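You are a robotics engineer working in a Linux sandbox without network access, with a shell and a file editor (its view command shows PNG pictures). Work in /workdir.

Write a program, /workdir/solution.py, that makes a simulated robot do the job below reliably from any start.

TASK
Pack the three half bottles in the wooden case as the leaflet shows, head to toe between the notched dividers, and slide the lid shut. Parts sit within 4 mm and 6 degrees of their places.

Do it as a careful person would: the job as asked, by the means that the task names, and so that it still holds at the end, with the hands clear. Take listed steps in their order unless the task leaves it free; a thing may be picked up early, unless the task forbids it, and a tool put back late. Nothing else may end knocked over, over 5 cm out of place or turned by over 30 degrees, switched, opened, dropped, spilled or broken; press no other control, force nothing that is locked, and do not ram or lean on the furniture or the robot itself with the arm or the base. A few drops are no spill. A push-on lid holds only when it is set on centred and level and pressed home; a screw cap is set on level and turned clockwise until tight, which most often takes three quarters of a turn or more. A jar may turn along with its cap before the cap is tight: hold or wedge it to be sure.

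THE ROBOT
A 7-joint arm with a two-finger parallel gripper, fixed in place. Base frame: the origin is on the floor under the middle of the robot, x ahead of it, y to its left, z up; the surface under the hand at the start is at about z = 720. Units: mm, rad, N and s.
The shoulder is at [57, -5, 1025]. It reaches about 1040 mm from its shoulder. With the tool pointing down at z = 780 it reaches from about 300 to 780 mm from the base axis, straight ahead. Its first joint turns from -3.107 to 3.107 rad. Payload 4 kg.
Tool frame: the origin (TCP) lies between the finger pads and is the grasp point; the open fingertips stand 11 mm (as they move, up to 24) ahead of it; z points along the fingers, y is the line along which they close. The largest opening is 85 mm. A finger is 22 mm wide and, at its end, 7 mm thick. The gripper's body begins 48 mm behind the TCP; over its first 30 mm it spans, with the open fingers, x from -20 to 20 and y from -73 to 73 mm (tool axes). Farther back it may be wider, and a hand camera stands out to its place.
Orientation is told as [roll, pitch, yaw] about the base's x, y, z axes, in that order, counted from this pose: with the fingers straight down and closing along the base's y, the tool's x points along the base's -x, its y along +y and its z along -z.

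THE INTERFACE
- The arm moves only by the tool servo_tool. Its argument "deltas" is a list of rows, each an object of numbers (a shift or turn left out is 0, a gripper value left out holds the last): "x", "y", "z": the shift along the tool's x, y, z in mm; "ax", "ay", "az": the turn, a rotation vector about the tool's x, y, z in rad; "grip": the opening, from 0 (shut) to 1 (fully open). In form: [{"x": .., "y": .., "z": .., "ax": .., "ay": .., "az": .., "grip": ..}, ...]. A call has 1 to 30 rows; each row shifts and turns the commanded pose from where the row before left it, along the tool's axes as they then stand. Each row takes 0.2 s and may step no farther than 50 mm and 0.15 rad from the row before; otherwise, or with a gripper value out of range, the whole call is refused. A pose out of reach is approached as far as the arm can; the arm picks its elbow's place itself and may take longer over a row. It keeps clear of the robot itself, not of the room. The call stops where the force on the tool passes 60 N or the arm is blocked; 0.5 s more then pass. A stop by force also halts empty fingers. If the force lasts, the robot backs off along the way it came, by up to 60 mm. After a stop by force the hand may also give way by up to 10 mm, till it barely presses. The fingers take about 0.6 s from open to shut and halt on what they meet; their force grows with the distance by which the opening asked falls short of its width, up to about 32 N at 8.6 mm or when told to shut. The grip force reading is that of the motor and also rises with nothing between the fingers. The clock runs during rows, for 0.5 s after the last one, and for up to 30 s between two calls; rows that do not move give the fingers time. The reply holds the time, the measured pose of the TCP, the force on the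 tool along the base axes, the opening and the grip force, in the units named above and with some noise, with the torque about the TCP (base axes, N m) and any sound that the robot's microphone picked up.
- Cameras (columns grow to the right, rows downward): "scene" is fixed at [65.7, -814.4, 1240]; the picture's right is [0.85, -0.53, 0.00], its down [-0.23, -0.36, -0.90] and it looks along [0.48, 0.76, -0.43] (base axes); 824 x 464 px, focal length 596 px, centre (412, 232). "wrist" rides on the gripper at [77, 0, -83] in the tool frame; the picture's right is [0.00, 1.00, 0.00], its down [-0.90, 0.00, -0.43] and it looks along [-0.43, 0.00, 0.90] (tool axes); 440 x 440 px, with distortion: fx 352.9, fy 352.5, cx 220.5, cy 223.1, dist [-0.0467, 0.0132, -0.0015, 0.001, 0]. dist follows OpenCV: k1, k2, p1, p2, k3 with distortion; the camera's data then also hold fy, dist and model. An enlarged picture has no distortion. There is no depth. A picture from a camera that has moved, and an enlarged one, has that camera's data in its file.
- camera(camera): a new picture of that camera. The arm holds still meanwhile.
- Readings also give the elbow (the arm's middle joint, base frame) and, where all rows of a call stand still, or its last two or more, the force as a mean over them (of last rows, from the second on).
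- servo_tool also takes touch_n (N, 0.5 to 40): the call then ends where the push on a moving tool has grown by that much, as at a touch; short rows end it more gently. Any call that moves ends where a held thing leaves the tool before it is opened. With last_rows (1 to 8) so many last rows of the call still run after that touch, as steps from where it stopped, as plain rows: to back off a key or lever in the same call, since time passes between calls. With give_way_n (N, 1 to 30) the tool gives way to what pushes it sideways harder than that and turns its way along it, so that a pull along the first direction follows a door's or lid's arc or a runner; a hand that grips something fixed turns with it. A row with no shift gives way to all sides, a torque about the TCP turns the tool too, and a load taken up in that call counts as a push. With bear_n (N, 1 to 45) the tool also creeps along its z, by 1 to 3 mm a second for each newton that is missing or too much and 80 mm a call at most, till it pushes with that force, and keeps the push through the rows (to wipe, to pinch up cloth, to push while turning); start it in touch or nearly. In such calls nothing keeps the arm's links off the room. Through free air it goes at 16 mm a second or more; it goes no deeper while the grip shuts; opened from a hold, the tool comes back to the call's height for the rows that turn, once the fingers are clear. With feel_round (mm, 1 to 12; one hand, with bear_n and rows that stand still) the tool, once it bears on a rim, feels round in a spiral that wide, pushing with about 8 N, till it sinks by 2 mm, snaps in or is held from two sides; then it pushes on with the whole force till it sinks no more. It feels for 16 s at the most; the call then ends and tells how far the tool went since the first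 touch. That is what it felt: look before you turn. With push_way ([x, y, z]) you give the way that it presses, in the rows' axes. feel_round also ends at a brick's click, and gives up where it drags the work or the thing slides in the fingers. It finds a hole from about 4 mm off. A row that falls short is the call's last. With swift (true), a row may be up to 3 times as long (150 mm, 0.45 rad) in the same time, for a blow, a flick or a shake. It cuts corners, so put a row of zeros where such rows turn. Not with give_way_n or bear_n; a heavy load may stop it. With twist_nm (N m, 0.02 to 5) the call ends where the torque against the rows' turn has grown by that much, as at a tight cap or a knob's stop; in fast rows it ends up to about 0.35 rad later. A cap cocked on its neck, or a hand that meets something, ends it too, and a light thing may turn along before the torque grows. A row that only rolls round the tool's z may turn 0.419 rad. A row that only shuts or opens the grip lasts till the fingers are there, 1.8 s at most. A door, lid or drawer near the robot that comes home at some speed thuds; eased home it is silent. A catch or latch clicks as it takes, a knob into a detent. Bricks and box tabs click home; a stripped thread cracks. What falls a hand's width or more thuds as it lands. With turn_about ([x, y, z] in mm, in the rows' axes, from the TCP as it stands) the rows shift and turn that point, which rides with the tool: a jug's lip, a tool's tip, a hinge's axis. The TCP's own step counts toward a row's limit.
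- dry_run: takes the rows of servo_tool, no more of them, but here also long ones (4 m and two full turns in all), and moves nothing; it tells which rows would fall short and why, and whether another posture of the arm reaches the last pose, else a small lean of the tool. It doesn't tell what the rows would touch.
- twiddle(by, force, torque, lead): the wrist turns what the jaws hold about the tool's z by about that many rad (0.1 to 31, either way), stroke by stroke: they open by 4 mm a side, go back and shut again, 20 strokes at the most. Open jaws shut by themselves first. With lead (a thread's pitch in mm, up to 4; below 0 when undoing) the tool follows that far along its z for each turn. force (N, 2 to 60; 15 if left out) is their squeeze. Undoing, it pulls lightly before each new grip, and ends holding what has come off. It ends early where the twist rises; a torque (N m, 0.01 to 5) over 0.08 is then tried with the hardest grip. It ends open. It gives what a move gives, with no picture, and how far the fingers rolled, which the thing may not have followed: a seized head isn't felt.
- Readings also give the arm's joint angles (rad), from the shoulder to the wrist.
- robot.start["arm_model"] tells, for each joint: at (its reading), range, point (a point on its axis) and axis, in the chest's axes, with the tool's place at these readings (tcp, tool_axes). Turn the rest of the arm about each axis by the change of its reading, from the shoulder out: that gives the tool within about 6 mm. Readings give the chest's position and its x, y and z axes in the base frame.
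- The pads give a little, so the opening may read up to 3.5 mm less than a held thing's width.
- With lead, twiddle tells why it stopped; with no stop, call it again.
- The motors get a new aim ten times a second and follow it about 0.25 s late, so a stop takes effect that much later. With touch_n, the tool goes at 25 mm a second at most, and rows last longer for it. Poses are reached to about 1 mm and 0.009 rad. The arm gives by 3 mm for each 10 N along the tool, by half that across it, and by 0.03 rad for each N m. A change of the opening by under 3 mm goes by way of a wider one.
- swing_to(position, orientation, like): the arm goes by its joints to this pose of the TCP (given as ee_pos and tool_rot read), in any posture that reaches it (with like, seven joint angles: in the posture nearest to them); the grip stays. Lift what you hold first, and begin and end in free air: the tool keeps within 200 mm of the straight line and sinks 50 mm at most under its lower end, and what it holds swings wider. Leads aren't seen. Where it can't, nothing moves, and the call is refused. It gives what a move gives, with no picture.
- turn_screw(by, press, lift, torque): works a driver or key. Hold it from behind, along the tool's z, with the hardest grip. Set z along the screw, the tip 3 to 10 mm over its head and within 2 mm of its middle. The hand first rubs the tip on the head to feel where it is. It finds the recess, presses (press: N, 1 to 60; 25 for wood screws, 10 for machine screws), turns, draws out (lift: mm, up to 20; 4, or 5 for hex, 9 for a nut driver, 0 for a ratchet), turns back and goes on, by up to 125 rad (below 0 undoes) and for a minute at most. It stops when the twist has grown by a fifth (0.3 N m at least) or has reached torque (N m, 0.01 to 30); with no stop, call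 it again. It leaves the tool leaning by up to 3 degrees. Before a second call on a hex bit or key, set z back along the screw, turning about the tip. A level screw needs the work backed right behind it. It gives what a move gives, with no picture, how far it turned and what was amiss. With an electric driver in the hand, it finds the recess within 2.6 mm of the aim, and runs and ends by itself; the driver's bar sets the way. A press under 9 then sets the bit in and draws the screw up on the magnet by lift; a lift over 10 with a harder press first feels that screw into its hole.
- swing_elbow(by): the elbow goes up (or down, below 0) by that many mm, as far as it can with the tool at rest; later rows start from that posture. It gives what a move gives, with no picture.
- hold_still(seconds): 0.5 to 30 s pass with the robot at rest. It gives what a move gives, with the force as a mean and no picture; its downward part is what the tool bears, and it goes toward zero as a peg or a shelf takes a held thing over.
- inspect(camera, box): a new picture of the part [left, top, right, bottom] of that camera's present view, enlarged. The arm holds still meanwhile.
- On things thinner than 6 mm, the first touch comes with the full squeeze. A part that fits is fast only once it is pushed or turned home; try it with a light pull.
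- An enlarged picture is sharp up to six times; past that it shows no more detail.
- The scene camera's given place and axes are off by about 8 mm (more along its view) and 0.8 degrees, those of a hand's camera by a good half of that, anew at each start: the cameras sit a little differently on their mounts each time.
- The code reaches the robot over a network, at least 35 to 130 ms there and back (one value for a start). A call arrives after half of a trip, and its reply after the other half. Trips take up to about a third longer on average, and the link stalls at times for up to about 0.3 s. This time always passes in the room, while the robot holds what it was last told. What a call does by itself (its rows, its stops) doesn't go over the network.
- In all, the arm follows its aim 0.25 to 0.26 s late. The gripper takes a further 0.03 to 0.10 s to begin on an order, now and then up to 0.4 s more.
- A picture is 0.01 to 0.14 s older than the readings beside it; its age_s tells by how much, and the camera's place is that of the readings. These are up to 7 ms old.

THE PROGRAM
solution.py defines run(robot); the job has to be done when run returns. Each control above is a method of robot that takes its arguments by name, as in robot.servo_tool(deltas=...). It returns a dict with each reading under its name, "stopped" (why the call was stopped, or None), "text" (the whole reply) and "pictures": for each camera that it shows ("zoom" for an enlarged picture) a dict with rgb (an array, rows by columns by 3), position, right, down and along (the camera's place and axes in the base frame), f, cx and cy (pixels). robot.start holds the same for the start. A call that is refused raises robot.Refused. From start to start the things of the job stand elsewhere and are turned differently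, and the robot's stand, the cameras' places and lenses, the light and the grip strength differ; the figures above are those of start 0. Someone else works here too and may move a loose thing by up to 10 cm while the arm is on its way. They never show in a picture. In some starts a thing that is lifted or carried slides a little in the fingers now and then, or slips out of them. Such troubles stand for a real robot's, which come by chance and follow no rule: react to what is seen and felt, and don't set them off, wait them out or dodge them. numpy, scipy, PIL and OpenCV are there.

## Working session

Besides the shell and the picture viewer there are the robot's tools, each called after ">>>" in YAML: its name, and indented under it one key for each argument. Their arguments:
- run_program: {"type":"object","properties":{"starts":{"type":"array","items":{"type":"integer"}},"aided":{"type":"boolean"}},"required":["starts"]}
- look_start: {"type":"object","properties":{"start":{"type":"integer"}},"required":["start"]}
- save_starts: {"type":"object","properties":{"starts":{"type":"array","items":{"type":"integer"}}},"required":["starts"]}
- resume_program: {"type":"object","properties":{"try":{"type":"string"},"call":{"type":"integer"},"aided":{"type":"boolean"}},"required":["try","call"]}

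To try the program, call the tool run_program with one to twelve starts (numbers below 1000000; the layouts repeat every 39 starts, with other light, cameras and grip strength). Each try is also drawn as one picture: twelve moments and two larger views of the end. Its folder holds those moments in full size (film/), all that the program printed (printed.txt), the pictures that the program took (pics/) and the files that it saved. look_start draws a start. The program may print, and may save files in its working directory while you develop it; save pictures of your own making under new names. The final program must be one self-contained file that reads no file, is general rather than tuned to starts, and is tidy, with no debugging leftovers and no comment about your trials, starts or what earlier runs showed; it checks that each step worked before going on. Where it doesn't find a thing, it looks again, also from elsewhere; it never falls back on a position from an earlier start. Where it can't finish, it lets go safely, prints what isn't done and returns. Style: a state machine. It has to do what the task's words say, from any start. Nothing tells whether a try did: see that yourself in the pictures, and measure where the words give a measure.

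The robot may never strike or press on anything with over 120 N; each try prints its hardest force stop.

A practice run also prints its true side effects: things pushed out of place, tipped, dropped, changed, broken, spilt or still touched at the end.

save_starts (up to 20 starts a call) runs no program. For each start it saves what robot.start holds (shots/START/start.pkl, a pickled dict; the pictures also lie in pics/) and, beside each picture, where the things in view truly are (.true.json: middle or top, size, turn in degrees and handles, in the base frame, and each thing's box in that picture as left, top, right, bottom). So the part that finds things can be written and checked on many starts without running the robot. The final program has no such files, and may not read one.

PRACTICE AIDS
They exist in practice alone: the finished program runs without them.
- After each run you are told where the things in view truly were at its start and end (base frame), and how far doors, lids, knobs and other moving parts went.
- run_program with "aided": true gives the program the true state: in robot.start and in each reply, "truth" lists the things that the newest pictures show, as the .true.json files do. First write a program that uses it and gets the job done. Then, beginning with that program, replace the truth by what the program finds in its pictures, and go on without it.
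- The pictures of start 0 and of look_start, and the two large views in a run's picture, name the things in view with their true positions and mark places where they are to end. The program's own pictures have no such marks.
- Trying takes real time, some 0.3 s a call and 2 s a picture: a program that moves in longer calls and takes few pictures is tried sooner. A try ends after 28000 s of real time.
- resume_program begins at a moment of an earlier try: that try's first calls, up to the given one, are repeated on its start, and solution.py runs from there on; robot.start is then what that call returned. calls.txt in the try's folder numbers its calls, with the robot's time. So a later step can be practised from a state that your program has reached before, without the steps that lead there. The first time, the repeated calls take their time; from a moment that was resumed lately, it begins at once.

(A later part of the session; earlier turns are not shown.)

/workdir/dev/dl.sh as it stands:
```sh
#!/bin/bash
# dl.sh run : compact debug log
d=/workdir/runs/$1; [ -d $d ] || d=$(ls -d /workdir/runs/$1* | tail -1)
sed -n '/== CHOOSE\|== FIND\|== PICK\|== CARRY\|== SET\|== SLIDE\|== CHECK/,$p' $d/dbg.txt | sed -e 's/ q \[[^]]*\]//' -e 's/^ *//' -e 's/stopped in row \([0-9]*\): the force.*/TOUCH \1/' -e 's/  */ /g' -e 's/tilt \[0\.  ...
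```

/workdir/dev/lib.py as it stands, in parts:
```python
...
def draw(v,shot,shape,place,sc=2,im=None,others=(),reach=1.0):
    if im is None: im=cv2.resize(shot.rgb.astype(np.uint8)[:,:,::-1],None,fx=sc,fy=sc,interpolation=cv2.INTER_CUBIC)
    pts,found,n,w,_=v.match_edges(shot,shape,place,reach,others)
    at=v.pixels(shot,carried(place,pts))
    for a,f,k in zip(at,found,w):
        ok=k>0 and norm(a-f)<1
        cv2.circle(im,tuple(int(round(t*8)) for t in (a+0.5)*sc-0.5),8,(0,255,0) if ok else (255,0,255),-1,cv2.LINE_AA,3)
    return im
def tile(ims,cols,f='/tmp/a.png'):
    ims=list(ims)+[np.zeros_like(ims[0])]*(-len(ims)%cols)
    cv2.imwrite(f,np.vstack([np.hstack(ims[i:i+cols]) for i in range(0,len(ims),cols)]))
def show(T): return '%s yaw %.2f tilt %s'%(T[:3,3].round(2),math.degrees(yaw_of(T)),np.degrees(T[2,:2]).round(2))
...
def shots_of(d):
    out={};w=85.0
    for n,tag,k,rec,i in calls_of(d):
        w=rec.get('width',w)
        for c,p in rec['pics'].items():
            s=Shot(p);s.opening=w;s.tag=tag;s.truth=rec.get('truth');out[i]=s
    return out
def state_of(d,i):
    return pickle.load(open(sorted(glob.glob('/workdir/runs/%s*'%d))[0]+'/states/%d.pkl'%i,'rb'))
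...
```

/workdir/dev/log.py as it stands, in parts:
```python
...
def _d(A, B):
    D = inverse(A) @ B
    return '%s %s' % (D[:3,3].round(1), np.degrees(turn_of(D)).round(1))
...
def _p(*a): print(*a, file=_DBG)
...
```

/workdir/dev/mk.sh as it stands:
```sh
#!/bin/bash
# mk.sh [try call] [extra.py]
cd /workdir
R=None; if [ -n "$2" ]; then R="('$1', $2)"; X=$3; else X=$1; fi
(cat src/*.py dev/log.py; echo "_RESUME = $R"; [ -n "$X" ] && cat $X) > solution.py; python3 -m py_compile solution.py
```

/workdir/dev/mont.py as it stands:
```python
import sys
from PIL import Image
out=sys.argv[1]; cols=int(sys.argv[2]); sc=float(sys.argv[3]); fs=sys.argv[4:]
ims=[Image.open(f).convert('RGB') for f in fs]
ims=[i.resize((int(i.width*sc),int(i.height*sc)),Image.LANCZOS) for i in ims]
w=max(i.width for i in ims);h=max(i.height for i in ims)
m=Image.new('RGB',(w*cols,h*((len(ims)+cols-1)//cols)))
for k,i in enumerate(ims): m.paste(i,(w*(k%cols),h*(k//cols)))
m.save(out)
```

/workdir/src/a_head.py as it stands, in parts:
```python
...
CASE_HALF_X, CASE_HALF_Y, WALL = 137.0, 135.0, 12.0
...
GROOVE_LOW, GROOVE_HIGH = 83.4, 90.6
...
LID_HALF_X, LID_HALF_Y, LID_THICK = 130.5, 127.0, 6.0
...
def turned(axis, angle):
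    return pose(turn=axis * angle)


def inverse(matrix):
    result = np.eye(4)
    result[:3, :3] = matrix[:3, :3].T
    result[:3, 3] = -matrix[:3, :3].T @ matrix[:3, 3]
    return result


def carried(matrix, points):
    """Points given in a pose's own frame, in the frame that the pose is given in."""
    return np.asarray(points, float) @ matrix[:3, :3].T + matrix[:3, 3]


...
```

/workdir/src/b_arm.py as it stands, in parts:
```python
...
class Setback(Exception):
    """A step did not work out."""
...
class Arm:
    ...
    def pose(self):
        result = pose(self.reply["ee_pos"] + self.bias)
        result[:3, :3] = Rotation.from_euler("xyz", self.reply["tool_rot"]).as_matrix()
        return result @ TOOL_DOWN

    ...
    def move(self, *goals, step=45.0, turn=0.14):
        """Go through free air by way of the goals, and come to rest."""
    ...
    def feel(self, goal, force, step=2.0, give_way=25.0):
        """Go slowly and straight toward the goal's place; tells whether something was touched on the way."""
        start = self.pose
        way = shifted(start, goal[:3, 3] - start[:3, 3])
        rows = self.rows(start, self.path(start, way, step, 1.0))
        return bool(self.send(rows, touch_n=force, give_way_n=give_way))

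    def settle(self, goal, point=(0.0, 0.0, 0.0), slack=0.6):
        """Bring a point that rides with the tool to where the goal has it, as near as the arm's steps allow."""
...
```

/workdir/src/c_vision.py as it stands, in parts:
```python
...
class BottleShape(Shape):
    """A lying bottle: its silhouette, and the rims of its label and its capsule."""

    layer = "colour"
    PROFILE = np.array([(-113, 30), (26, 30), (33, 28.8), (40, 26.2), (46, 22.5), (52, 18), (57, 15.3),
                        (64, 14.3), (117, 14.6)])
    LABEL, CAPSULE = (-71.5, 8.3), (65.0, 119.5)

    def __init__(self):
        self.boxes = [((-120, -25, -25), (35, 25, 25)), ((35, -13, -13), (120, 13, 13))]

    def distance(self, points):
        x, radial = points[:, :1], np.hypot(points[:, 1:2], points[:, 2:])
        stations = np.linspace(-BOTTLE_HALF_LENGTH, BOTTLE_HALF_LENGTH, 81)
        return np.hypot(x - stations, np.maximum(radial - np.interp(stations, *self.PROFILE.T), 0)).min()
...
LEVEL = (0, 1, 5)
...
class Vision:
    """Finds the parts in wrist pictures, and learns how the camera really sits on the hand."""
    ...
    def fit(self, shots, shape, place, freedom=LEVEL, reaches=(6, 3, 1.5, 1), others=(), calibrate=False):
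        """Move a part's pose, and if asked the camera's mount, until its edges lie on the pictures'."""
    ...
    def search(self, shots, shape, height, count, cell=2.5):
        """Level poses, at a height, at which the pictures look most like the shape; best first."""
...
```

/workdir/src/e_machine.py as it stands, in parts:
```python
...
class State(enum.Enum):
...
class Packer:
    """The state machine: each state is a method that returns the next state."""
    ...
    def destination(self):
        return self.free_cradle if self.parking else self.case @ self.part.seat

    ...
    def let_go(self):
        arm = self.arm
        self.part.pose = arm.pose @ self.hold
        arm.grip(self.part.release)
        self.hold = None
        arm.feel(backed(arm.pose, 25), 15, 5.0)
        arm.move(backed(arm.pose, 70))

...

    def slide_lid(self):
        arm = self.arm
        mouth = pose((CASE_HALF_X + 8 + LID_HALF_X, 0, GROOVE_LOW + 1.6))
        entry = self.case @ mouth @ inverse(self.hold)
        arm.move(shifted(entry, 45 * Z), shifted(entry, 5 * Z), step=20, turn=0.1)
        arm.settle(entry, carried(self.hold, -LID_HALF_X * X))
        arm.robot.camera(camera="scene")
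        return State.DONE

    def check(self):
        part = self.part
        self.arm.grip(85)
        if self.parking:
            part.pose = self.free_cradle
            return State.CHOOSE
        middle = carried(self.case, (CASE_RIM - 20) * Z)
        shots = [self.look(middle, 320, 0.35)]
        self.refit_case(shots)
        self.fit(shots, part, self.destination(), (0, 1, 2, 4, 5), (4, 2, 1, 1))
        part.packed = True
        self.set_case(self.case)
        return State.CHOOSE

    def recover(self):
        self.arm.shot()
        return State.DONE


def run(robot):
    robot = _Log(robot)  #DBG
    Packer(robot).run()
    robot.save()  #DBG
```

View /tmp/a.png

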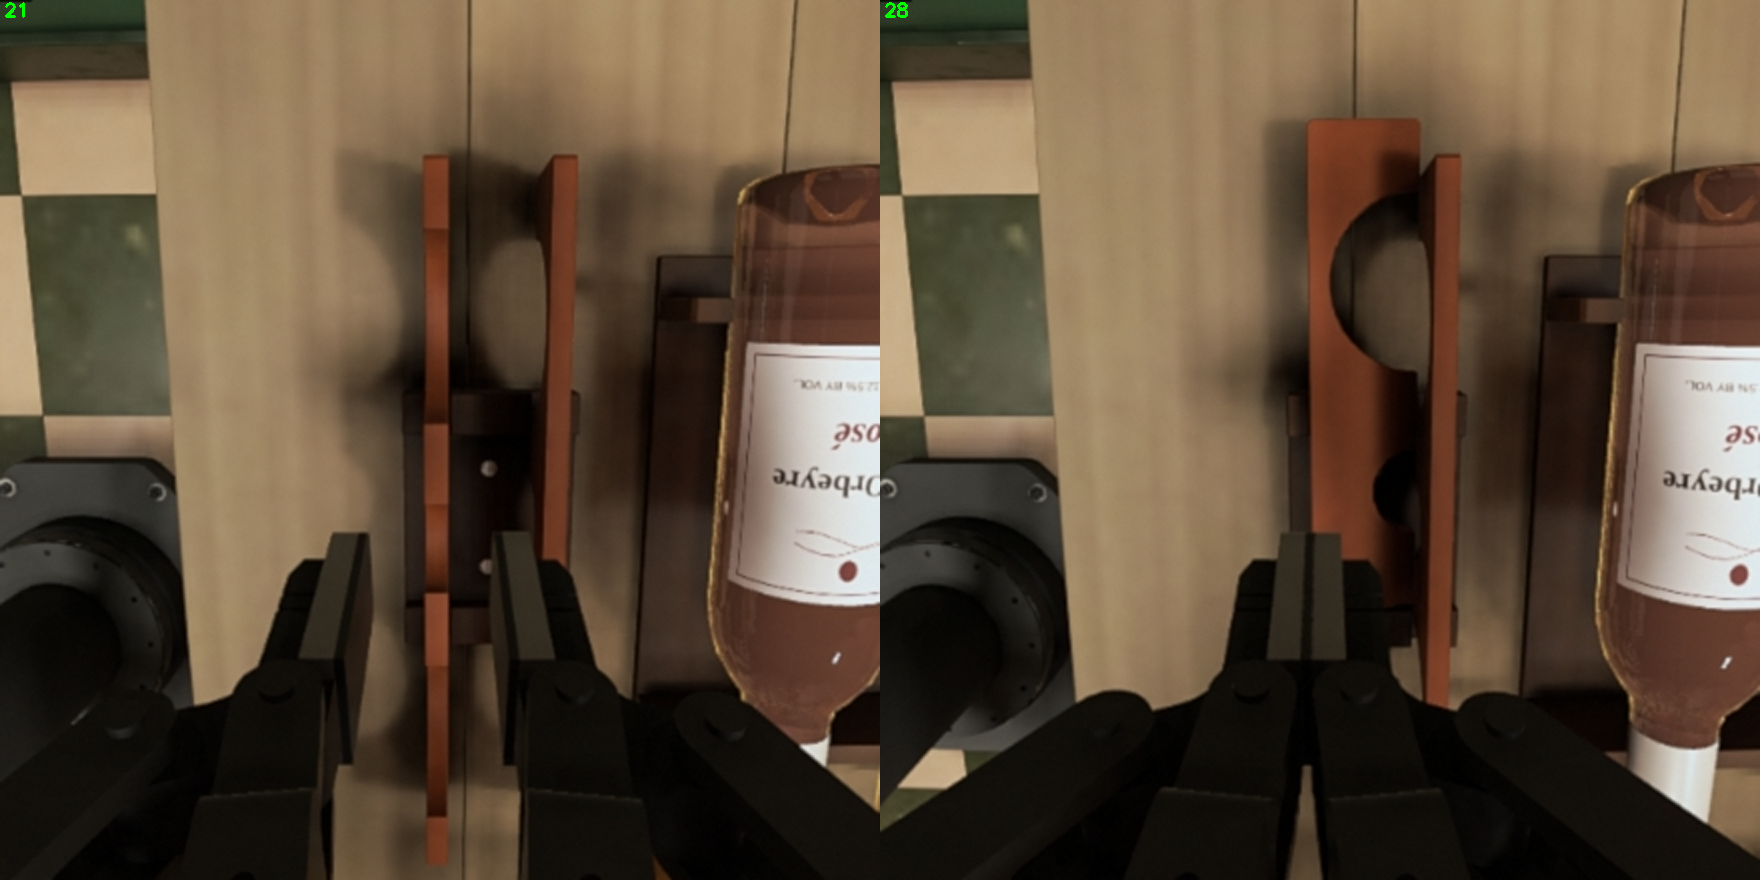

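```bash
cd /workdir && cat > /tmp/q.py <<'E'
exec(open('/workdir/dev/lib.py').read())
import re
for run in ('015_start12','015_start15','015_start26'):
    L=open('runs/%s/dbg.txt'%run).read().split('\n');S=shots_of(run);last=None;print(run)
    for l in L:
        m=re.search(r'picture, call (\d+)',l)
        if m: last=int(m.group(1))
        if l.startswith('=='): tag=l.split()[1]
        m=re.search(r'fit (\w+) bottle \[(.*?)\] yaw (\S+) tilt \[(.*?)\] share (\S+)',l)
        if m and tag!='SURVEY':
            p=np.array(m.group(2).split(),float);yaw=math.radians(float(m.group(3)))
            t=[t for t in S[last].truth if t['name'].startswith(m.group(1))]
            c=[t for t in S[last].truth if 'case' in t['name']]
            if t:
                d=p-t[0]['centre'];e=np.array([math.cos(yaw),math.sin(yaw),0])
                s=''
                if tag=='CHECK' and c:
                    cy=math.radians(c[0]['yaw']);s='true in case '+str((turned(Z,-cy)[:3,:3]@(np.array(t[0]['centre'])-c[0]['centre'])).round(1))
                print('  ',tag,m.group(1),last,'err along %.1f across %.1f z %.1f'%(d@e,d@np.cross(Z,e),d[2]),m.group(5),s)
E
python3 /tmp/q.py
```

```text
015_start12
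   FIND rose 77 err along 1.2 across 0.4 z 0.0 0.91/160 
   PICK rose 80 err along 2.2 across 0.5 z 0.0 0.81/153 
   PICK rose 84 err along 2.9 across 0.4 z 0.2 0.79/107 
   CARRY rose 87 err along 4.6 across 0.8 z -0.1 0.80/101 
   CARRY rose 91 err along 3.5 across 1.1 z -0.3 0.76/108 
   CHECK rose 101 err along 0.9 across 0.6 z -0.2 0.71/160 true in case [ 1. 74. -6.]
   FIND white 103 err along 0.5 across -0.6 z 0.0 0.93/160 
   PICK white 106 err along -0.8 across -0.3 z 0.0 0.84/114 
   PICK white 110 err along 0.4 across 0.5 z 1.4 0.90/77 
   CARRY white 113 err along 0.1 across -0.1 z 1.3 0.89/76 
   CARRY white 116 err along 1.2 across 0.6 z 3.8 0.74/82 
   FIND red 127 err along 0.9 across 0.6 z 0.0 0.76/160 
   PICK red 130 err along 1.7 across -0.1 z 0.0 0.72/160 
   PICK red 135 err along 1.7 across 0.0 z 0.2 0.86/63 
   CARRY red 138 err along 5.1 across -0.7 z -1.5 0.83/70 
   CARRY red 142 err along 3.1 across 0.8 z -0.1 0.91/64 
   CHECK red 152 err along -0.4 across -0.0 z -0.9 0.79/160 true in case [ -2. -74.  -6.]
   FIND white 154 err along 0.6 across 0.5 z 0.0 0.84/160 
   PICK white 157 err along 1.9 across 0.2 z 0.0 0.83/160 
   PICK white 162 err along 2.4 across 0.3 z 1.1 1.00/54 
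   CARRY white 165 err along 3.7 across 0.1 z 1.7 0.98/50 
   CARRY white 169 err along 2.2 across -1.0 z 1.2 1.00/49 
   CHECK white 179 err along 0.0 across -0.4 z -0.2 0.79/160 true in case [ 4. -0. -6.]
015_start15
   FIND rose 77 err along 0.2 across 0.3 z 0.0 0.88/160 
   PICK rose 80 err along 0.9 across 0.2 z 0.0 0.74/154 
   PICK rose 86 err along 1.0 across -0.0 z 0.2 0.99/71 
   CARRY rose 89 err along 1.7 across 0.2 z -0.4 0.97/71 
   CARRY rose 93 err along 1.5 across 1.8 z -0.7 0.85/72 
   CHECK rose 103 err along 0.0 across -0.7 z -0.1 0.74/160 true in case [-1.6 74.  -6. ]
   FIND white 105 err along 1.2 across -0.3 z 0.0 0.84/160 
   PICK white 108 err along 0.4 across -0.2 z 0.0 0.77/104 
   PICK white 112 err along -0.5 across -0.1 z 0.4 0.98/64 
   CARRY white 115 err along -0.2 across -0.2 z 0.3 0.97/64 
   CARRY white 118 err along -2.3 across 0.2 z -0.2 0.98/65 
   FIND red 129 err along -0.4 across 0.3 z 0.0 0.76/160 
   PICK red 132 err along 0.3 across 0.5 z 0.0 0.82/151 
   PICK red 137 err along 1.5 across 1.6 z -0.8 0.94/63 
   CARRY red 140 err along 1.0 across 0.5 z -0.9 0.86/63 
   CARRY red 144 err along 1.2 across -0.2 z -0.2 0.90/61 
   CHECK red 156 err along -0.7 across -0.9 z 1.1 0.70/159 true in case [ -0.4 -74.1  -6. ]
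   FIND white 158 err along 0.1 across -0.1 z 0.0 0.82/160 
   PICK white 161 err along 0.8 across 0.2 z 0.0 0.81/145 
   PICK white 166 err along 1.9 across -0.1 z 0.9 0.98/56 
   CARRY white 169 err along 4.1 across -0.3 z 1.5 0.98/48 
   CARRY white 174 err along 4.0 across -0.1 z 1.9 0.93/55 
   CHECK white 183 err along 1.2 across -0.6 z -0.4 0.78/160 true in case [ 3.  -0.9 -6. ]
015_start26
   FIND rose 77 err along 0.5 across 0.4 z 0.0 0.84/160 
   PICK rose 80 err along 0.9 across 0.6 z 0.0 0.81/159 
   PICK rose 84 err along 1.7 across 0.9 z 0.4 1.00/59 
   CARRY rose 87 err along 2.1 across 0.9 z 0.2 1.00/59 
   CARRY rose 92 err along 3.1 across 0.3 z 0.1 0.95/59 
   CHECK rose 102 err along 1.6 across -0.1 z -2.0 0.85/160 true in case [-1.9 75.  -6. ]
   FIND white 104 err along 1.4 across -0.8 z 0.0 0.87/160 
   PICK white 107 err along 1.4 across -0.5 z 0.0 0.83/114 
   PICK white 112 err along 1.1 across -0.3 z 0.6 0.90/68 
   CARRY white 115 err along 1.4 across -0.7 z 0.4 0.81/69 
   CARRY white 118 err along 0.3 across 0.3 z 0.8 0.84/68 
   FIND red 129 err along -0.2 across 0.5 z 0.0 0.81/160 
   PICK red 132 err along -0.2 across 0.5 z 0.0 0.85/98 
   PICK red 137 err along 0.2 across 0.7 z 0.3 0.95/79 
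   CARRY red 140 err along -0.3 across 0.5 z 0.0 0.87/79 
   CARRY red 144 err along 0.6 across -0.7 z -0.8 0.95/79 
   CHECK red 155 err along 1.0 across -1.2 z -1.4 0.80/160 true in case [ -0.2 -73.1  -6. ]
   FIND white 157 err along 0.5 across 0.1 z 0.0 0.78/160 
   PICK white 160 err along 1.5 across 0.2 z 0.0 0.79/160 
   PICK white 164 err along 3.0 across 0.4 z 0.9 1.00/48 
   CARRY white 167 err along 5.8 across 0.6 z 1.1 0.98/45 
   CARRY white 171 err along 2.1 across 0.7 z 0.3 0.98/47 
   CHECK white 182 err along 0.5 across 0.3 z -1.8 0.90/160 true in case [ 3.   0.2 -6. ]
```

```bash
cd /workdir && cat > /tmp/q.py <<'E'
exec(open('/workdir/dev/lib.py').read())
ims=[]
for run,st,call,k in (('015_start26',None,164,4),('015_start26',None,167,4),('015_start12',None,87,2),('015_start15',None,89,2)):
    S=shots_of(run)
    sts=sorted(int(f.split('/')[-1][:-4]) for f in glob.glob('runs/%s/states/*'%run))
    st=min(sts,key=lambda s:abs(s-call) if state_of(run,s)[0]=='CARRY' else 99)
    name,d,ps,mount=state_of(run,st);v=Vision();v.mount=mount
    s=S[call];P=s.tool@d['hold'];print(st,name,show(P),[t['centre'] for t in s.truth if 'bottle' in t['name']])
    ims.append(draw(v,s,BottleShape(),P,2))
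tile(ims,2)
E
python3 /tmp/q.py
```

```text
164 CARRY [536.41 398.97 762.93] yaw -89.73 tilt [-0.11 -0.  ] [[617.0, 103.0, 763.0], [536.0, 401.0, 763.0], [469.0, 109.0, 763.0]]
164 CARRY [536.68 399.9  873.55] yaw -89.68 tilt [0.08 0.28] [[617.0, 103.0, 763.0], [536.0, 401.0, 874.0], [469.0, 109.0, 763.0]]
84 CARRY [486.94 347.32 872.59] yaw -89.77 tilt [ 0.15 -0.11] [[634.0, 350.0, 763.0], [560.0, 350.0, 763.0], [486.0, 350.0, 873.0]]
86 CARRY [586.09 398.24 871.62] yaw -89.78 tilt [ 0.02 -0.04] [[734.0, 400.0, 763.0], [660.0, 400.0, 763.0], [586.0, 400.0, 872.0]]
```

View /tmp/a.png

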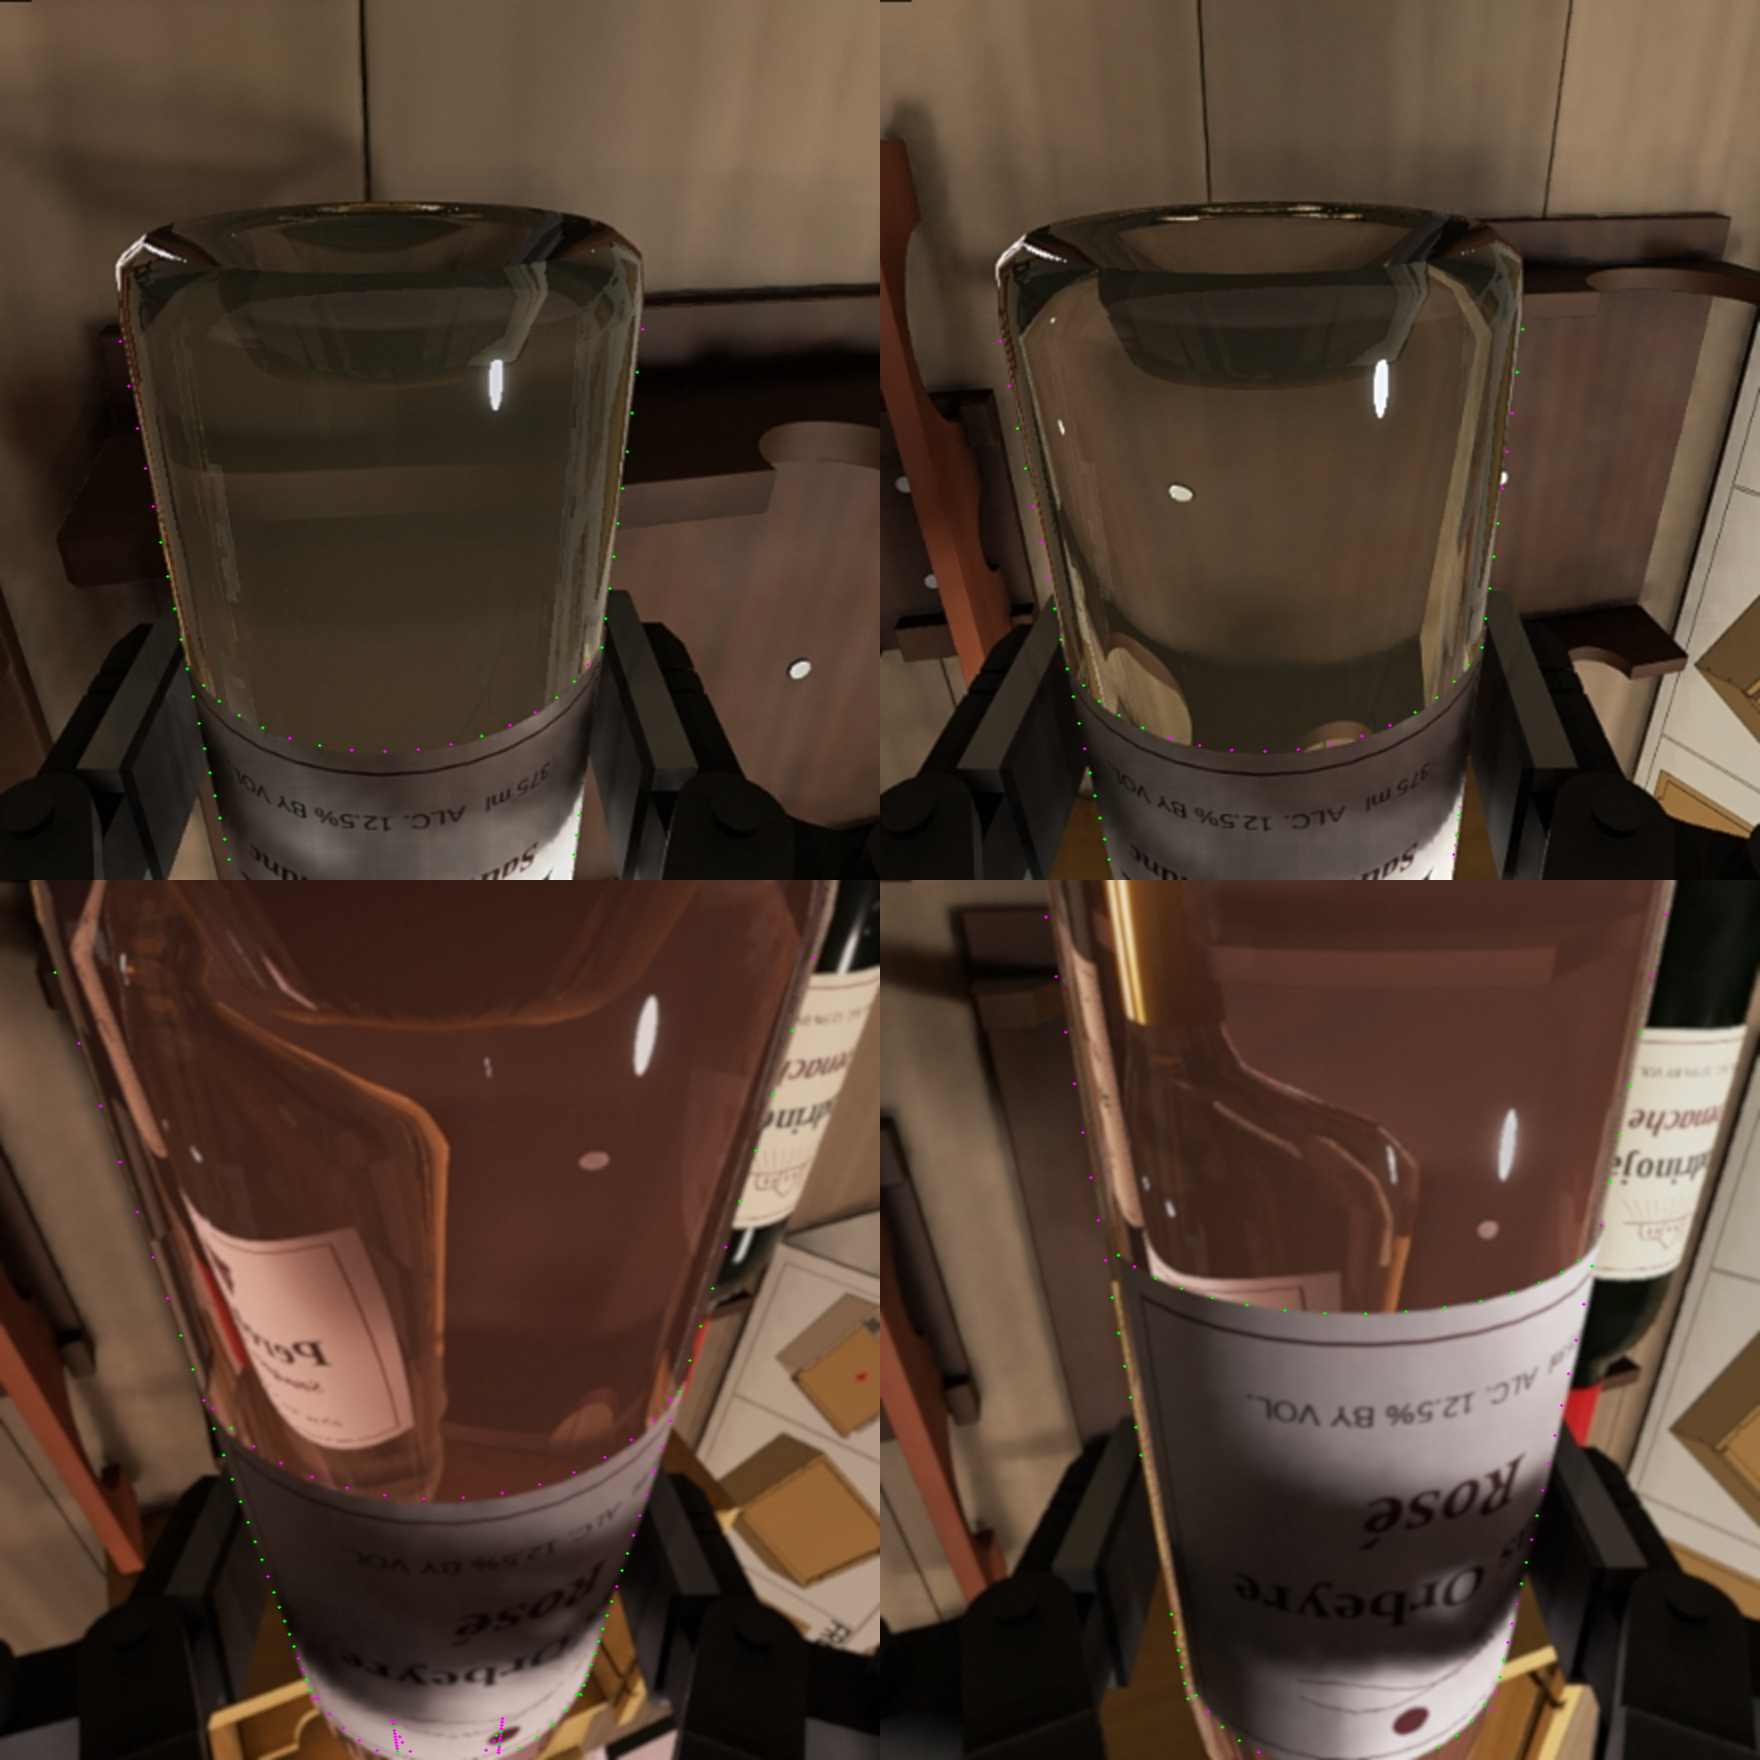

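```bash
cd /workdir && dev/dl.sh 015_start12 | grep -B22 "== SET_DIVIDER upper dark" | cut -c1-150; sed -i 's/LABEL, CAPSULE = (-71.5, 8.3), (65.0, 119.5)/LABEL, CAPSULE = (-70.0, 9.9), (65.0, 119.5)/' src/c_vision.py; cat > /tmp/q.py <<'E'
exec(open('/workdir/dev/lib.py').read())
import re
R={}
for run in ('015_start12','015_start15','015_start26'):
    L=open('runs/%s/dbg.txt'%run).read().split('\n');S=shots_of(run);last=None
    v=Vision();v.mount=state_of(run,max(int(f.split('/')[-1][:-4]) for f in glob.glob('runs/%s/states/*'%run)))[3]
    for l in L:
        m=re.search(r'picture, call (\d+)',l)
        if m: last=int(m.group(1))
        if l.startswith('=='): tag=l.split()[1]
        m=re.search(r'fit (\w+) bottle \[(.*?)\] yaw (\S+) tilt \[(.*?)\] share (\S+)',l)
        if m and tag!='SURVEY':
            yaw=math.radians(float(m.group(3)));s=S[last]
            t=[t for t in s.truth if t['name'].startswith(m.group(1))][0]
            P=pose(t['centre'],yaw*Z);key=tag+('h' if s.opening<63 else '')
            f=v.fit([s],BottleShape(),P,LEVEL if key!='CARRYh' else (0,),(3,1.5,1))
            R.setdefault(key,[]).append(round((inverse(P)@f.pose)[0,3],1))
for k,a in R.items(): print(k,np.mean(a).round(2),a)
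E
python3 /tmp/q.py
```

```text
== FIND upper dark divider call 179 t 367.2 real 465 cpu 44
send 180 t 370.4 [419. 348. 949.8] [0.002, -0.002, 3.14] F [0.6, -0.8, 0.2] T [0.01, 0.0, 0.01] w 85.4 0.0 
fit upper dark divider [400.6 350.2 745. ] yaw 89.96 share 0.96/134 sc 0.31 d [ 1.2 -0.2 0. ] [0. 0. 0.1]
== PICK upper dark divider call 181 t 370.4 real 468 cpu 44
plan 0.44 [23.5 -0. 29.5] z [ 0. 0.25 -0.97] [ 0.25 -0. -0.97]
send 182 t 374.9 [400.7 374.9 884.9] [0.002, 0.253, -1.574] F [-0.4, -0.3, -0.2] T [0.0, 0.01, 0.0] w 85.4 0.2 
send 183 t 376.5 [400.8 374.9 885. ] [0.002, 0.253, -1.576] F [0.7, 0.1, -0.3] T [-0.02, 0.02, -0.01] w 23.5 0.0 
fit upper dark divider [400.4 349.7 745. ] yaw 89.96 share 1.00/129 sc 0.23 d [-0.5 0.2 0. ] [0. 0. 0.]
send 185 t 379.8 [400.6 369.4 791.9] [0.002, 0.251, -1.567] F [-0.5, 0.3, -0.4] T [0.05, 0.03, -0.01] w 23.5 0.1 
settle 0 [-0.2 -0.6 0.1] [-1. 2. -4.]
send 186 t 382.2 [400.8 373.1 774.1] [0.002, 0.251, -1.567] F [-0.3, 0.5, -0.5] T [-0.03, 0.01, 0.02] w 23.5 0.0 
settle 0 [-0.4 0.1 0.4] [-1. 2. -4.]
send 187 t 383.4 [400.8 373. 774.1] [0.002, 0.251, -1.567] F [0.9, 0.1, 0.1] T [-0.03, 0.0, 0.02] w 8.0 27.7 
hold [0.2 0.5 0.5] [ 0.1 0.1 -0.2]
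fit upper dark divider [400.5 349.7 746.1] yaw 90.25 tilt [-2.4 0. ] share 1.00/44 sc 0.26 d [ 0. -0.1 1.1] [-0. 2.5 0.3]
== CARRY upper dark divider call 188 t 383.4 real 480 cpu 44
send 189 t 385.5 [401. 372.6 798.8] [0.002, 0.251, -1.567] F [0.1, -1.0, -0.7] T [0.0, 0.02, 0.01] w 8.0 27.7 
send 190 t 387.9 [399.9 373. 884.7] [0.002, 0.251, -1.567] F [0.4, 0.5, -0.4] T [0.01, 0.02, -0.03] w 8.0 27.7 
fit upper dark divider [400.4 350.8 856.1] yaw 90.43 tilt [-3.7 0.1] share 1.00/44 sc 0.36 d [ 1.7 -0.4 0.7] [-0. 3.7 0.5]
send 192 t 392.4 [541.6 141.5 921.5] [0.005, 0.251, -3.14] F [-0.1, -0.6, 0.3] T [0.01, -0.01, -0.01] w 8.0 27.7 
fit upper dark divider [518.1 141.4 888.5] yaw 0.12 tilt [-0.5 -0.2] share 0.66/47 sc 0.63 d [-0.1 -0.1 -3.8] [-0. 0.5 0.4]
fit case [517.2 61.9 720.3] yaw -90.04 share 0.99/120 sc 0.27 d [-0.3 -0.4 0. ] [0. 0. 0.]
== SET_DIVIDER upper dark divider call 193 t 392.4 real 494 cpu 44
FIND -0.92 [np.float64(-0.4), np.float64(-1.1), np.float64(-0.6), np.float64(-1.0), np.float64(-1.2), np.float64(-0.4), np.float64(-1.8), np.float64(-1.6), np.float64(-0.8), np.float64(-0.1), np.float64(-1.1), np.float64(-0.9)]
PICK -0.72 [np.float64(0.7), np.float64(-2.5), np.float64(0.2), np.float64(0.4), np.float64(-0.6), np.float64(-1.2), np.float64(-1.2), np.float64(-0.7), np.float64(-0.6), np.float64(-1.3), np.float64(-1.9), np.float64(-0.0)]
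PICKh 0.68 [np.float64(1.8), np.float64(0.4), np.float64(0.9), np.float64(1.5), np.float64(-0.1), np.float64(-1.9), np.float64(-0.4), np.float64(0.7), np.float64(-0.0), np.float64(1.0), np.float64(0.4), np.float64(3.8)]
CARRYh 0.25 [np.float64(1.0), np.float64(0.5), np.float64(-0.1), np.float64(0.5), np.float64(0.6), np.float64(1.2), np.float64(2.4), np.float64(0.2), np.float64(-0.0), np.float64(-1.0), np.float64(-2.1), np.float64(-1.9), np.float64(-0.9), np.float64(-0.6), np.float64(-0.2), np.float64(0.2), np.float64(0.0), np.float64(0.6), np.float64(1.4), np.float64(0.1), np.float64(0.1), np.float64(1.6), np.float64(2.1), np.float64(0.3)]
CHECK -1.02 [np.float64(-0.9), np.float64(-1.4), np.float64(-1.7), np.float64(-1.8), np.float64(-1.7), np.float64(-0.5), np.float64(0.3), np.float64(-0.7), np.float64(-0.8)]
```

```bash
cd /workdir && sed -i 's/LABEL, CAPSULE = (-70.0, 9.9), (65.0, 119.5)/LABEL, CAPSULE = (-70.8, 9.0), (65.0, 119.5)/' src/c_vision.py && python3 - <<'E'
import re
f='src/e_machine.py';s=open(f).read()
a=s.index('    def slide_lid(self):');b=s.index('    def check(self):')
s=s[:a]+'''    def slide_lid(self):
        arm = self.arm

        def at(depth, height):
            """The tool's pose for the lid's nose to be so far inside the mouth and so high over the groove's floor."""
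            return self.case @ pose((CASE_HALF_X + LID_HALF_X - depth, 0, GROOVE_LOW + height)) @ inverse(self.hold)

        nose = carried(self.hold, -LID_HALF_X * X)
        arm.move(at(-12, 50), step=25, turn=0.1)
        if arm.feel(at(-12, 10), 3, 4.0):
            raise Setback("it met something in front of the case")
        for height in np.arange(10, -3, -1.5):
            arm.settle(at(-4, height), nose)
            _zoom(self, carried(self.case, (CASE_HALF_X, 0, GROOVE_LOW)))  #DBG
            if not arm.feel(at(14, height), 2.5, 1.0):
                break
            arm.feel(at(-4, height), 20)
        else:
            raise Setback("it does not enter the grooves")
        _p('    entered at', height)  #DBG
        _zoom(self, carried(self.case, (CASE_HALF_X, 0, GROOVE_LOW)))  #DBG
        arm.feel(at(30, 0.7), 4, 1.0, 2.0)
        home = 2 * CASE_HALF_X - WALL
        for depth in (80, 160, home - 10, home + 5):
            if arm.feel(at(depth, 0.7), 4, 4.0 if depth < home else 1.0, 1.5):
                break
        _p('    at', _d(self.destination(), arm.pose @ self.hold))  #DBG
        self.let_go()
        return State.CHECK

'''+s[b:]
open(f,'w').write(s)
E
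cat >> dev/log.py <<'E'
def _zoom(m, point, half=110):
    p = m.arm.robot.start['pictures']['scene']; d = np.asarray(point) - p['position']
    u, v = (p['f'] * (d @ p[a]) / (d @ p['along']) + p[c] for a, c in (('right', 'cx'), ('down', 'cy')))
    m.arm.robot.inspect(camera='scene', box=[int(max(0, u - half)), int(max(0, v - half * 0.56)), int(min(824, u + half)), int(min(464, v + half * 0.56))])
E
cat > dev/e5.py <<'E'
def _choose(self):
    self.part = None if self.lid.packed else self.lid
    return State.FIND if self.part else State.DONE
Packer.choose = _choose
E
dev/mk.sh dev/e5.py
```

```text
(no output)
```

>>> run_program:
  starts: [15,0]
  aided: true

```text
start 15: the program ran to its end; ended at 143 s after 57 calls; force stops 0; side effects: none; picture: runs/016_start15/film.png
truly, at the start (base frame, mm): wooden case middle [597.0, 101.0, 769.0], turned -92.0 degrees; wide notched divider middle [460.0, 400.0, 745.0], turned -90.0 degrees; wide notched divider middle [500.0, 400.0, 745.0], turned -90.0 degrees; narrow notched divider middle [460.0, -200.0, 745.0], turned -90.0 degrees; narrow notched divider middle [500.0, -200.0, 745.0], turned -90.0 degrees; red wine half bottle middle [734.0, 400.0, 763.0], turned 180.0 degrees; white wine half bottle middle [660.0, 400.0, 763.0], turned 0.0 degrees; rose wine half bottle middle [586.0, 400.0, 763.0], turned 180.0 degrees; sliding lid middle [667.0, -214.0, 757.0], turned -90.0 degrees
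truly, at the end (base frame, mm): wooden case middle [597.0, 104.0, 769.0], turned -92.0 degrees; wide notched divider middle [460.0, 400.0, 745.0], turned -90.0 degrees; wide notched divider middle [500.0, 400.0, 745.0], turned -90.0 degrees; narrow notched divider middle [460.0, -200.0, 745.0], turned -90.0 degrees; narrow notched divider middle [500.0, -200.0, 745.0], turned -90.0 degrees; red wine half bottle middle [734.0, 400.0, 763.0], turned 180.0 degrees; white wine half bottle middle [660.0, 400.0, 763.0], turned 0.0 degrees; rose wine half bottle middle [586.0, 400.0, 763.0], turned 180.0 degrees; sliding lid middle [597.0, 98.0, 814.0], turned -92.0 degrees

start 0: the program crashed; ended at 43 s after 16 calls; force stops 0; side effects: none; picture: runs/016_start0/film.png
truly, at the start (base frame, mm): wooden case middle [565.0, 5.0, 769.0], turned 178.0 degrees; wide notched divider middle [410.0, 300.0, 745.0], turned -90.0 degrees; wide notched divider middle [450.0, 300.0, 745.0], turned -90.0 degrees; narrow notched divider middle [410.0, -300.0, 745.0], turned -90.0 degrees; narrow notched divider middle [450.0, -300.0, 745.0], turned -90.0 degrees; red wine half bottle middle [684.0, 300.0, 763.0], turned 180.0 degrees; white wine half bottle middle [610.0, 300.0, 763.0], turned 0.0 degrees; rose wine half bottle middle [536.0, 300.0, 763.0], turned 180.0 degrees; sliding lid middle [617.0, -314.0, 757.0], turned -90.0 degrees; leaflet middle [890.0, 147.0, 853.0], turned -90.0 degrees
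truly, at the end (base frame, mm): wooden case middle [565.0, 5.0, 769.0], turned 178.0 degrees; wide notched divider middle [410.0, 300.0, 745.0], turned -90.0 degrees; wide notched divider middle [450.0, 300.0, 745.0], turned -90.0 degrees; narrow notched divider middle [410.0, -300.0, 745.0], turned -90.0 degrees; narrow notched divider middle [450.0, -300.0, 745.0], turned -90.0 degrees; red wine half bottle middle [684.0, 300.0, 763.0], turned 180.0 degrees; white wine half bottle middle [610.0, 300.0, 763.0], turned 0.0 degrees; rose wine half bottle middle [536.0, 300.0, 763.0], turned 180.0 degrees; sliding lid middle [617.0, -314.0, 757.0], turned -90.0 degrees; leaflet middle [890.0, 147.0, 853.0], turned -90.0 degrees
Traceback (most recent call last):
  File "solution.py", line 1076, in run
    Packer(robot).run()
    ~~~~~~~~~~~~~~~~~^^
  File "solution.py", line 820, in run
    state = getattr(self, state.name.lower())()
  File "solution.py", line 932, in find
    shot = self.look(part.pose[:3, 3], *part.view)
                     ~~~~~~~~~^^^^^^^
TypeError: 'NoneType' object is not subscriptable
```

```bash
cd /workdir && dev/dl.sh 016_start15 | grep -v "^settle" | cut -c1-150; grep "fit lid\|calibrated" runs/016_start0/dbg.txt; ls runs/016_start15/pics | tail -12
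```

```text
== FIND lid call 16 t 45.1 real 78 cpu 39
send 17 t 74.0 [ 598. -212.5 1012.8] [0.007, 0.4, -3.136] F [0.8, -0.9, 0.4] T [0.03, 0.03, 0.0] w 85.1 0.2 
fit lid [ 666.7 -212.1 746. ] yaw -90.00 share 1.00/238 sc 0.31 d [-0.8 0.1 0. ] [ 0. 0. -0.]
== PICK lid call 18 t 74.0 real 93 cpu 39
plan 0.07 [122.5 0. 31.7] z [-0. 0. -1.] [-0. 0. -1.]
send 19 t 76.7 [ 665.3 -335.9 886.7] [-0.004, -0.003, -3.14] F [0.3, -1.1, -0.5] T [-0.01, -0.01, -0.03] w 85.1 0.0 
send 20 t 78.1 [ 665.3 -335.9 887. ] [-0.002, -0.003, -3.14] F [0.0, -0.2, -0.2] T [-0.02, 0.0, -0.03] w 36.6 0.1 
fit lid [ 666.7 -213. 746. ] yaw -89.99 share 0.87/94 sc 0.30 d [0.9 0. 0. ] [0. 0. 0.]
send 22 t 81.3 [ 665.8 -334.2 794.9] [0.0, 0.003, -3.142] F [0.7, -0.6, 0.0] T [-0.02, 0.0, -0.01] w 36.6 0.0 
send 23 t 82.1 [ 666.1 -335.8 794.5] [0.0, 0.002, -3.142] F [-0.5, -0.5, 0.7] T [0.02, -0.03, 0.03] w 36.6 0.0 
send 24 t 82.9 [ 666.1 -335.7 796. ] [0.0, 0.002, -3.142] F [-0.5, -0.3, -0.5] T [-0.04, -0.01, 0.01] w 36.6 0.1 
send 25 t 85.4 [ 666.5 -335.8 777.3] [0.0, 0.002, -3.142] F [0.4, 0.2, 0.5] T [0.01, 0.04, 0.0] w 36.6 0.1 
send 26 t 87.0 [ 666.7 -335.9 778.4] [0.0, 0.002, -3.142] F [0.0, -0.5, -0.1] T [0.05, 0.2, -0.07] w 15.9 21.7 
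hold [-0.5 -0.1 -0.8] [-0.1 0. 0. ]
fit lid [ 666.7 -213.4 746. ] yaw -90.08 share 0.92/39 sc 0.42 d [0.5 0. 0. ] [ 0. 0. -0.1]
== CARRY lid call 27 t 87.0 real 105 cpu 39
send 28 t 89.1 [ 668.2 -336.8 802.3] [0.005, 0.001, -3.142] F [-0.3, -0.2, -1.8] T [-0.21, 0.0, -0.02] w 15.9 21.5 
send 29 t 91.5 [ 665.9 -335.5 889. ] [-0.003, 0.002, -3.14] F [-0.1, -0.3, -1.7] T [-0.18, -0.04, -0.01] w 15.9 21.4 
fit lid [ 665.6 -213. 857.2] yaw -90.13 tilt [-0.2 -0. ] share 0.84/37 sc 0.82 d [0. 0. 0.] [ 0. 0. -0.3]
== SLIDE_LID lid call 30 t 91.5 real 111 cpu 39
send 31 t 93.9 [ 583.8 -299.3 884.9] [0.0, 0.0, 3.105] F [0.4, -0.3, -2.4] T [-0.21, 0.0, -0.03] w 15.9 21.6 
send 32 t 96.5 [ 583.7 -299.6 845.9] [0.0, 0.0, 3.105] F [0.0, -0.5, -2.0] T [-0.19, -0.02, 0.04] w 15.9 21.4 
send 33 t 97.3 [ 583.3 -291.7 846.5] [0.0, 0.0, 3.105] F [-0.3, -0.6, -2.0] T [-0.19, 0.02, -0.02] w 15.9 21.1 
send 34 t 98.0 [ 583.4 -292.3 845.6] [0.0, 0.0, 3.105] F [0.4, -0.1, -2.8] T [-0.16, 0.02, 0.0] w 15.9 22.0 
send 36 t 100.5 [ 583.6 -284.9 845.5] [-0.002, 0.0, 3.103] F [0.4, 0.6, -1.9] T [-0.2, 0.01, -0.07] w 15.9 22.4 TOUCH 10
send 37 t 101.9 [ 583.8 -292.9 845.9] [0.0, 0.0, 3.105] F [0.2, -0.3, -2.4] T [-0.2, 0.0, 0.02] w 15.9 21.9 
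send 38 t 102.6 [ 582.9 -291.8 843. ] [0.0, 0.0, 3.105] F [-0.7, -0.5, -2.0] T [-0.2, 0.01, -0.01] w 15.9 21.9 
send 39 t 103.4 [ 583. -291.4 844.8] [0.0, 0.0, 3.105] F [1.3, 0.1, -0.9] T [-0.12, -0.01, -0.02] w 15.9 22.3 
send 41 t 106.2 [ 584.1 -283.7 845.1] [0.0, 0.0, 3.102] F [0.8, -0.3, -2.1] T [-0.2, 0.07, -0.01] w 15.9 21.8 TOUCH 11
send 42 t 107.7 [ 583.5 -292. 844. ] [0.0, 0.0, 3.105] F [0.1, -0.3, -1.6] T [-0.21, 0.02, 0.02] w 15.9 21.3 
send 43 t 108.5 [ 583.5 -292. 842.9] [0.0, 0.0, 3.105] F [-0.6, -1.0, -1.5] T [-0.18, 0.02, -0.02] w 15.9 21.9 
send 45 t 112.9 [ 584.4 -273.2 842.7] [0.0, 0.0, 3.105] F [-0.1, -0.3, -1.6] T [-0.2, 0.01, 0.01] w 15.9 21.7 
entered at 7.0
send 47 t 117.0 [ 585.4 -257.6 836.1] [-0.005, 0.0, 3.107] F [-0.3, 0.1, -0.6] T [0.05, -0.14, 0.08] w 15.9 21.5 
send 48 t 120.1 [ 587.1 -208.1 836.7] [-0.01, -0.002, 3.105] F [-0.1, -0.3, -3.0] T [-0.2, -0.02, 0.01] w 15.9 22.2 
send 49 t 124.9 [ 589.7 -129.2 835.3] [-0.016, 0.002, 3.107] F [-0.1, -0.5, 0.0] T [-0.07, 0.17, -0.02] w 15.9 21.6 
send 50 t 130.3 [593. -34.8 836.3] [-0.016, -0.011, 3.108] F [0.1, -0.4, -1.4] T [-0.1, -0.05, 0.07] w 15.9 21.9 
send 51 t 134.0 [592.9 -23.4 836.2] [-0.018, 0.011, 3.116] F [0.0, -0.9, -2.6] T [-0.18, -0.02, -0.1] w 15.9 21.9 TOUCH 14
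at [-3.1 -0.3 2.8] [0.5 1. 0.4]
send 52 t 135.2 [592.8 -23.5 836.3] [-0.018, 0.011, 3.116] F [-1.1, 0.8, -0.2] T [0.0, -0.01, -0.04] w 30.4 0.1 
send 53 t 136.8 [593.2 -23.7 861.1] [-0.018, 0.011, 3.116] F [0.2, 0.6, 0.8] T [-0.01, 0.01, -0.02] w 30.6 0.1 
send 54 t 138.7 [591.8 -24.6 931.2] [-0.018, 0.011, 3.116] F [0.3, 0.4, -0.4] T [-0.02, 0.0, 0.04] w 30.6 0.1 
== CHECK lid call 54 t 138.7 real 187 cpu 39
send 55 t 140.1 [591.8 -24.7 931.1] [-0.018, 0.011, 3.116] F [0.2, -0.5, -0.2] T [0.0, -0.02, 0.0] w 85.4 0.0 
send 56 t 142.5 [ 543.8 101.2 1016.2] [-0.003, 0.347, 3.136] F [0.7, 0.1, 0.1] T [0.01, -0.02, -0.01] w 85.4 0.0 
fit case [597.1 104.6 719.8] yaw -91.51 share 1.00/272 sc 0.15 d [-2.2 0.3 0. ] [0. 0. 0.3]
fit lid [591.4 101.5 807.5] yaw -91.51 tilt [ 0.1 -0. ] share 0.95/128 sc 0.18 d [-2.2 -5.6 4.2] [-0. -0.1 0. ]
    calibrated [570.5   5.1 715.6] yaw -2.30 tilt [0. 0.] 0.7613104524180967 0.35987070634089136 [ 2.86 -2.43 -3.43] [-0.0029  0.0055 -0.0032]
    fit lid [ 616.5 -317.5  746. ] yaw 90.11 tilt [0. 0.] share 0.46/369 sc 0.26 d [-2.8 -0.3  0. ] [0.  0.  0.1]
    fit lid [ 618.  -311.8  746. ] yaw -89.69 tilt [0. 0.] share 0.58/320 sc 0.40 d [-2.8 -0.7  0. ] [0.  0.  0.3]
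    fit lid [583.5  22.4 746. ] yaw -92.40 tilt [0. 0.] share 0.34/354 sc 0.40 d [-1.7 -7.8  0. ] [0.  0.  0.1]
    fit lid [538.5  24.3 746. ] yaw -92.36 tilt [0. 0.] share 0.31/399 sc 0.35 d [-1.4 -0.3  0. ] [0.  0.  0.1]
    fit lid [583.4  19.  746. ] yaw 87.62 tilt [0. 0.] share 0.49/215 sc 0.33 d [-1.7  7.8  0. ] [0.  0.  0.1]
    fit lid [543.   20.7 746. ] yaw 87.59 tilt [0. 0.] share 0.33/213 sc 0.26 d [-2.  -1.9  0. ] [0.  0.  0.1]
038_wrist.json
038_wrist.png
044_zoom.json
044_zoom.png
050_zoom.json
050_zoom.png
055_zoom.json
055_zoom.png
058_zoom.json
058_zoom.png
072_wrist.json
072_wrist.png
```

```bash
cd /workdir && python3 dev/mont.py /tmp/a.png 2 1 runs/016_start15/pics/044_zoom.png runs/016_start15/pics/055_zoom.png runs/016_start15/pics/058_zoom.png; python3 - <<'E'
import cv2,numpy as np
a=cv2.imread('/tmp/a.png');b=cv2.imread('/workdir/runs/016_start15/pics/072_wrist.png');print(a.shape)
h=a.shape[0]//2;w=a.shape[1]//2
a[h:h+min(h,440),w:w+440]=b[:min(h,440)];cv2.imwrite('/tmp/a.png',a)
E
```

```text
(928, 1648, 3)
```

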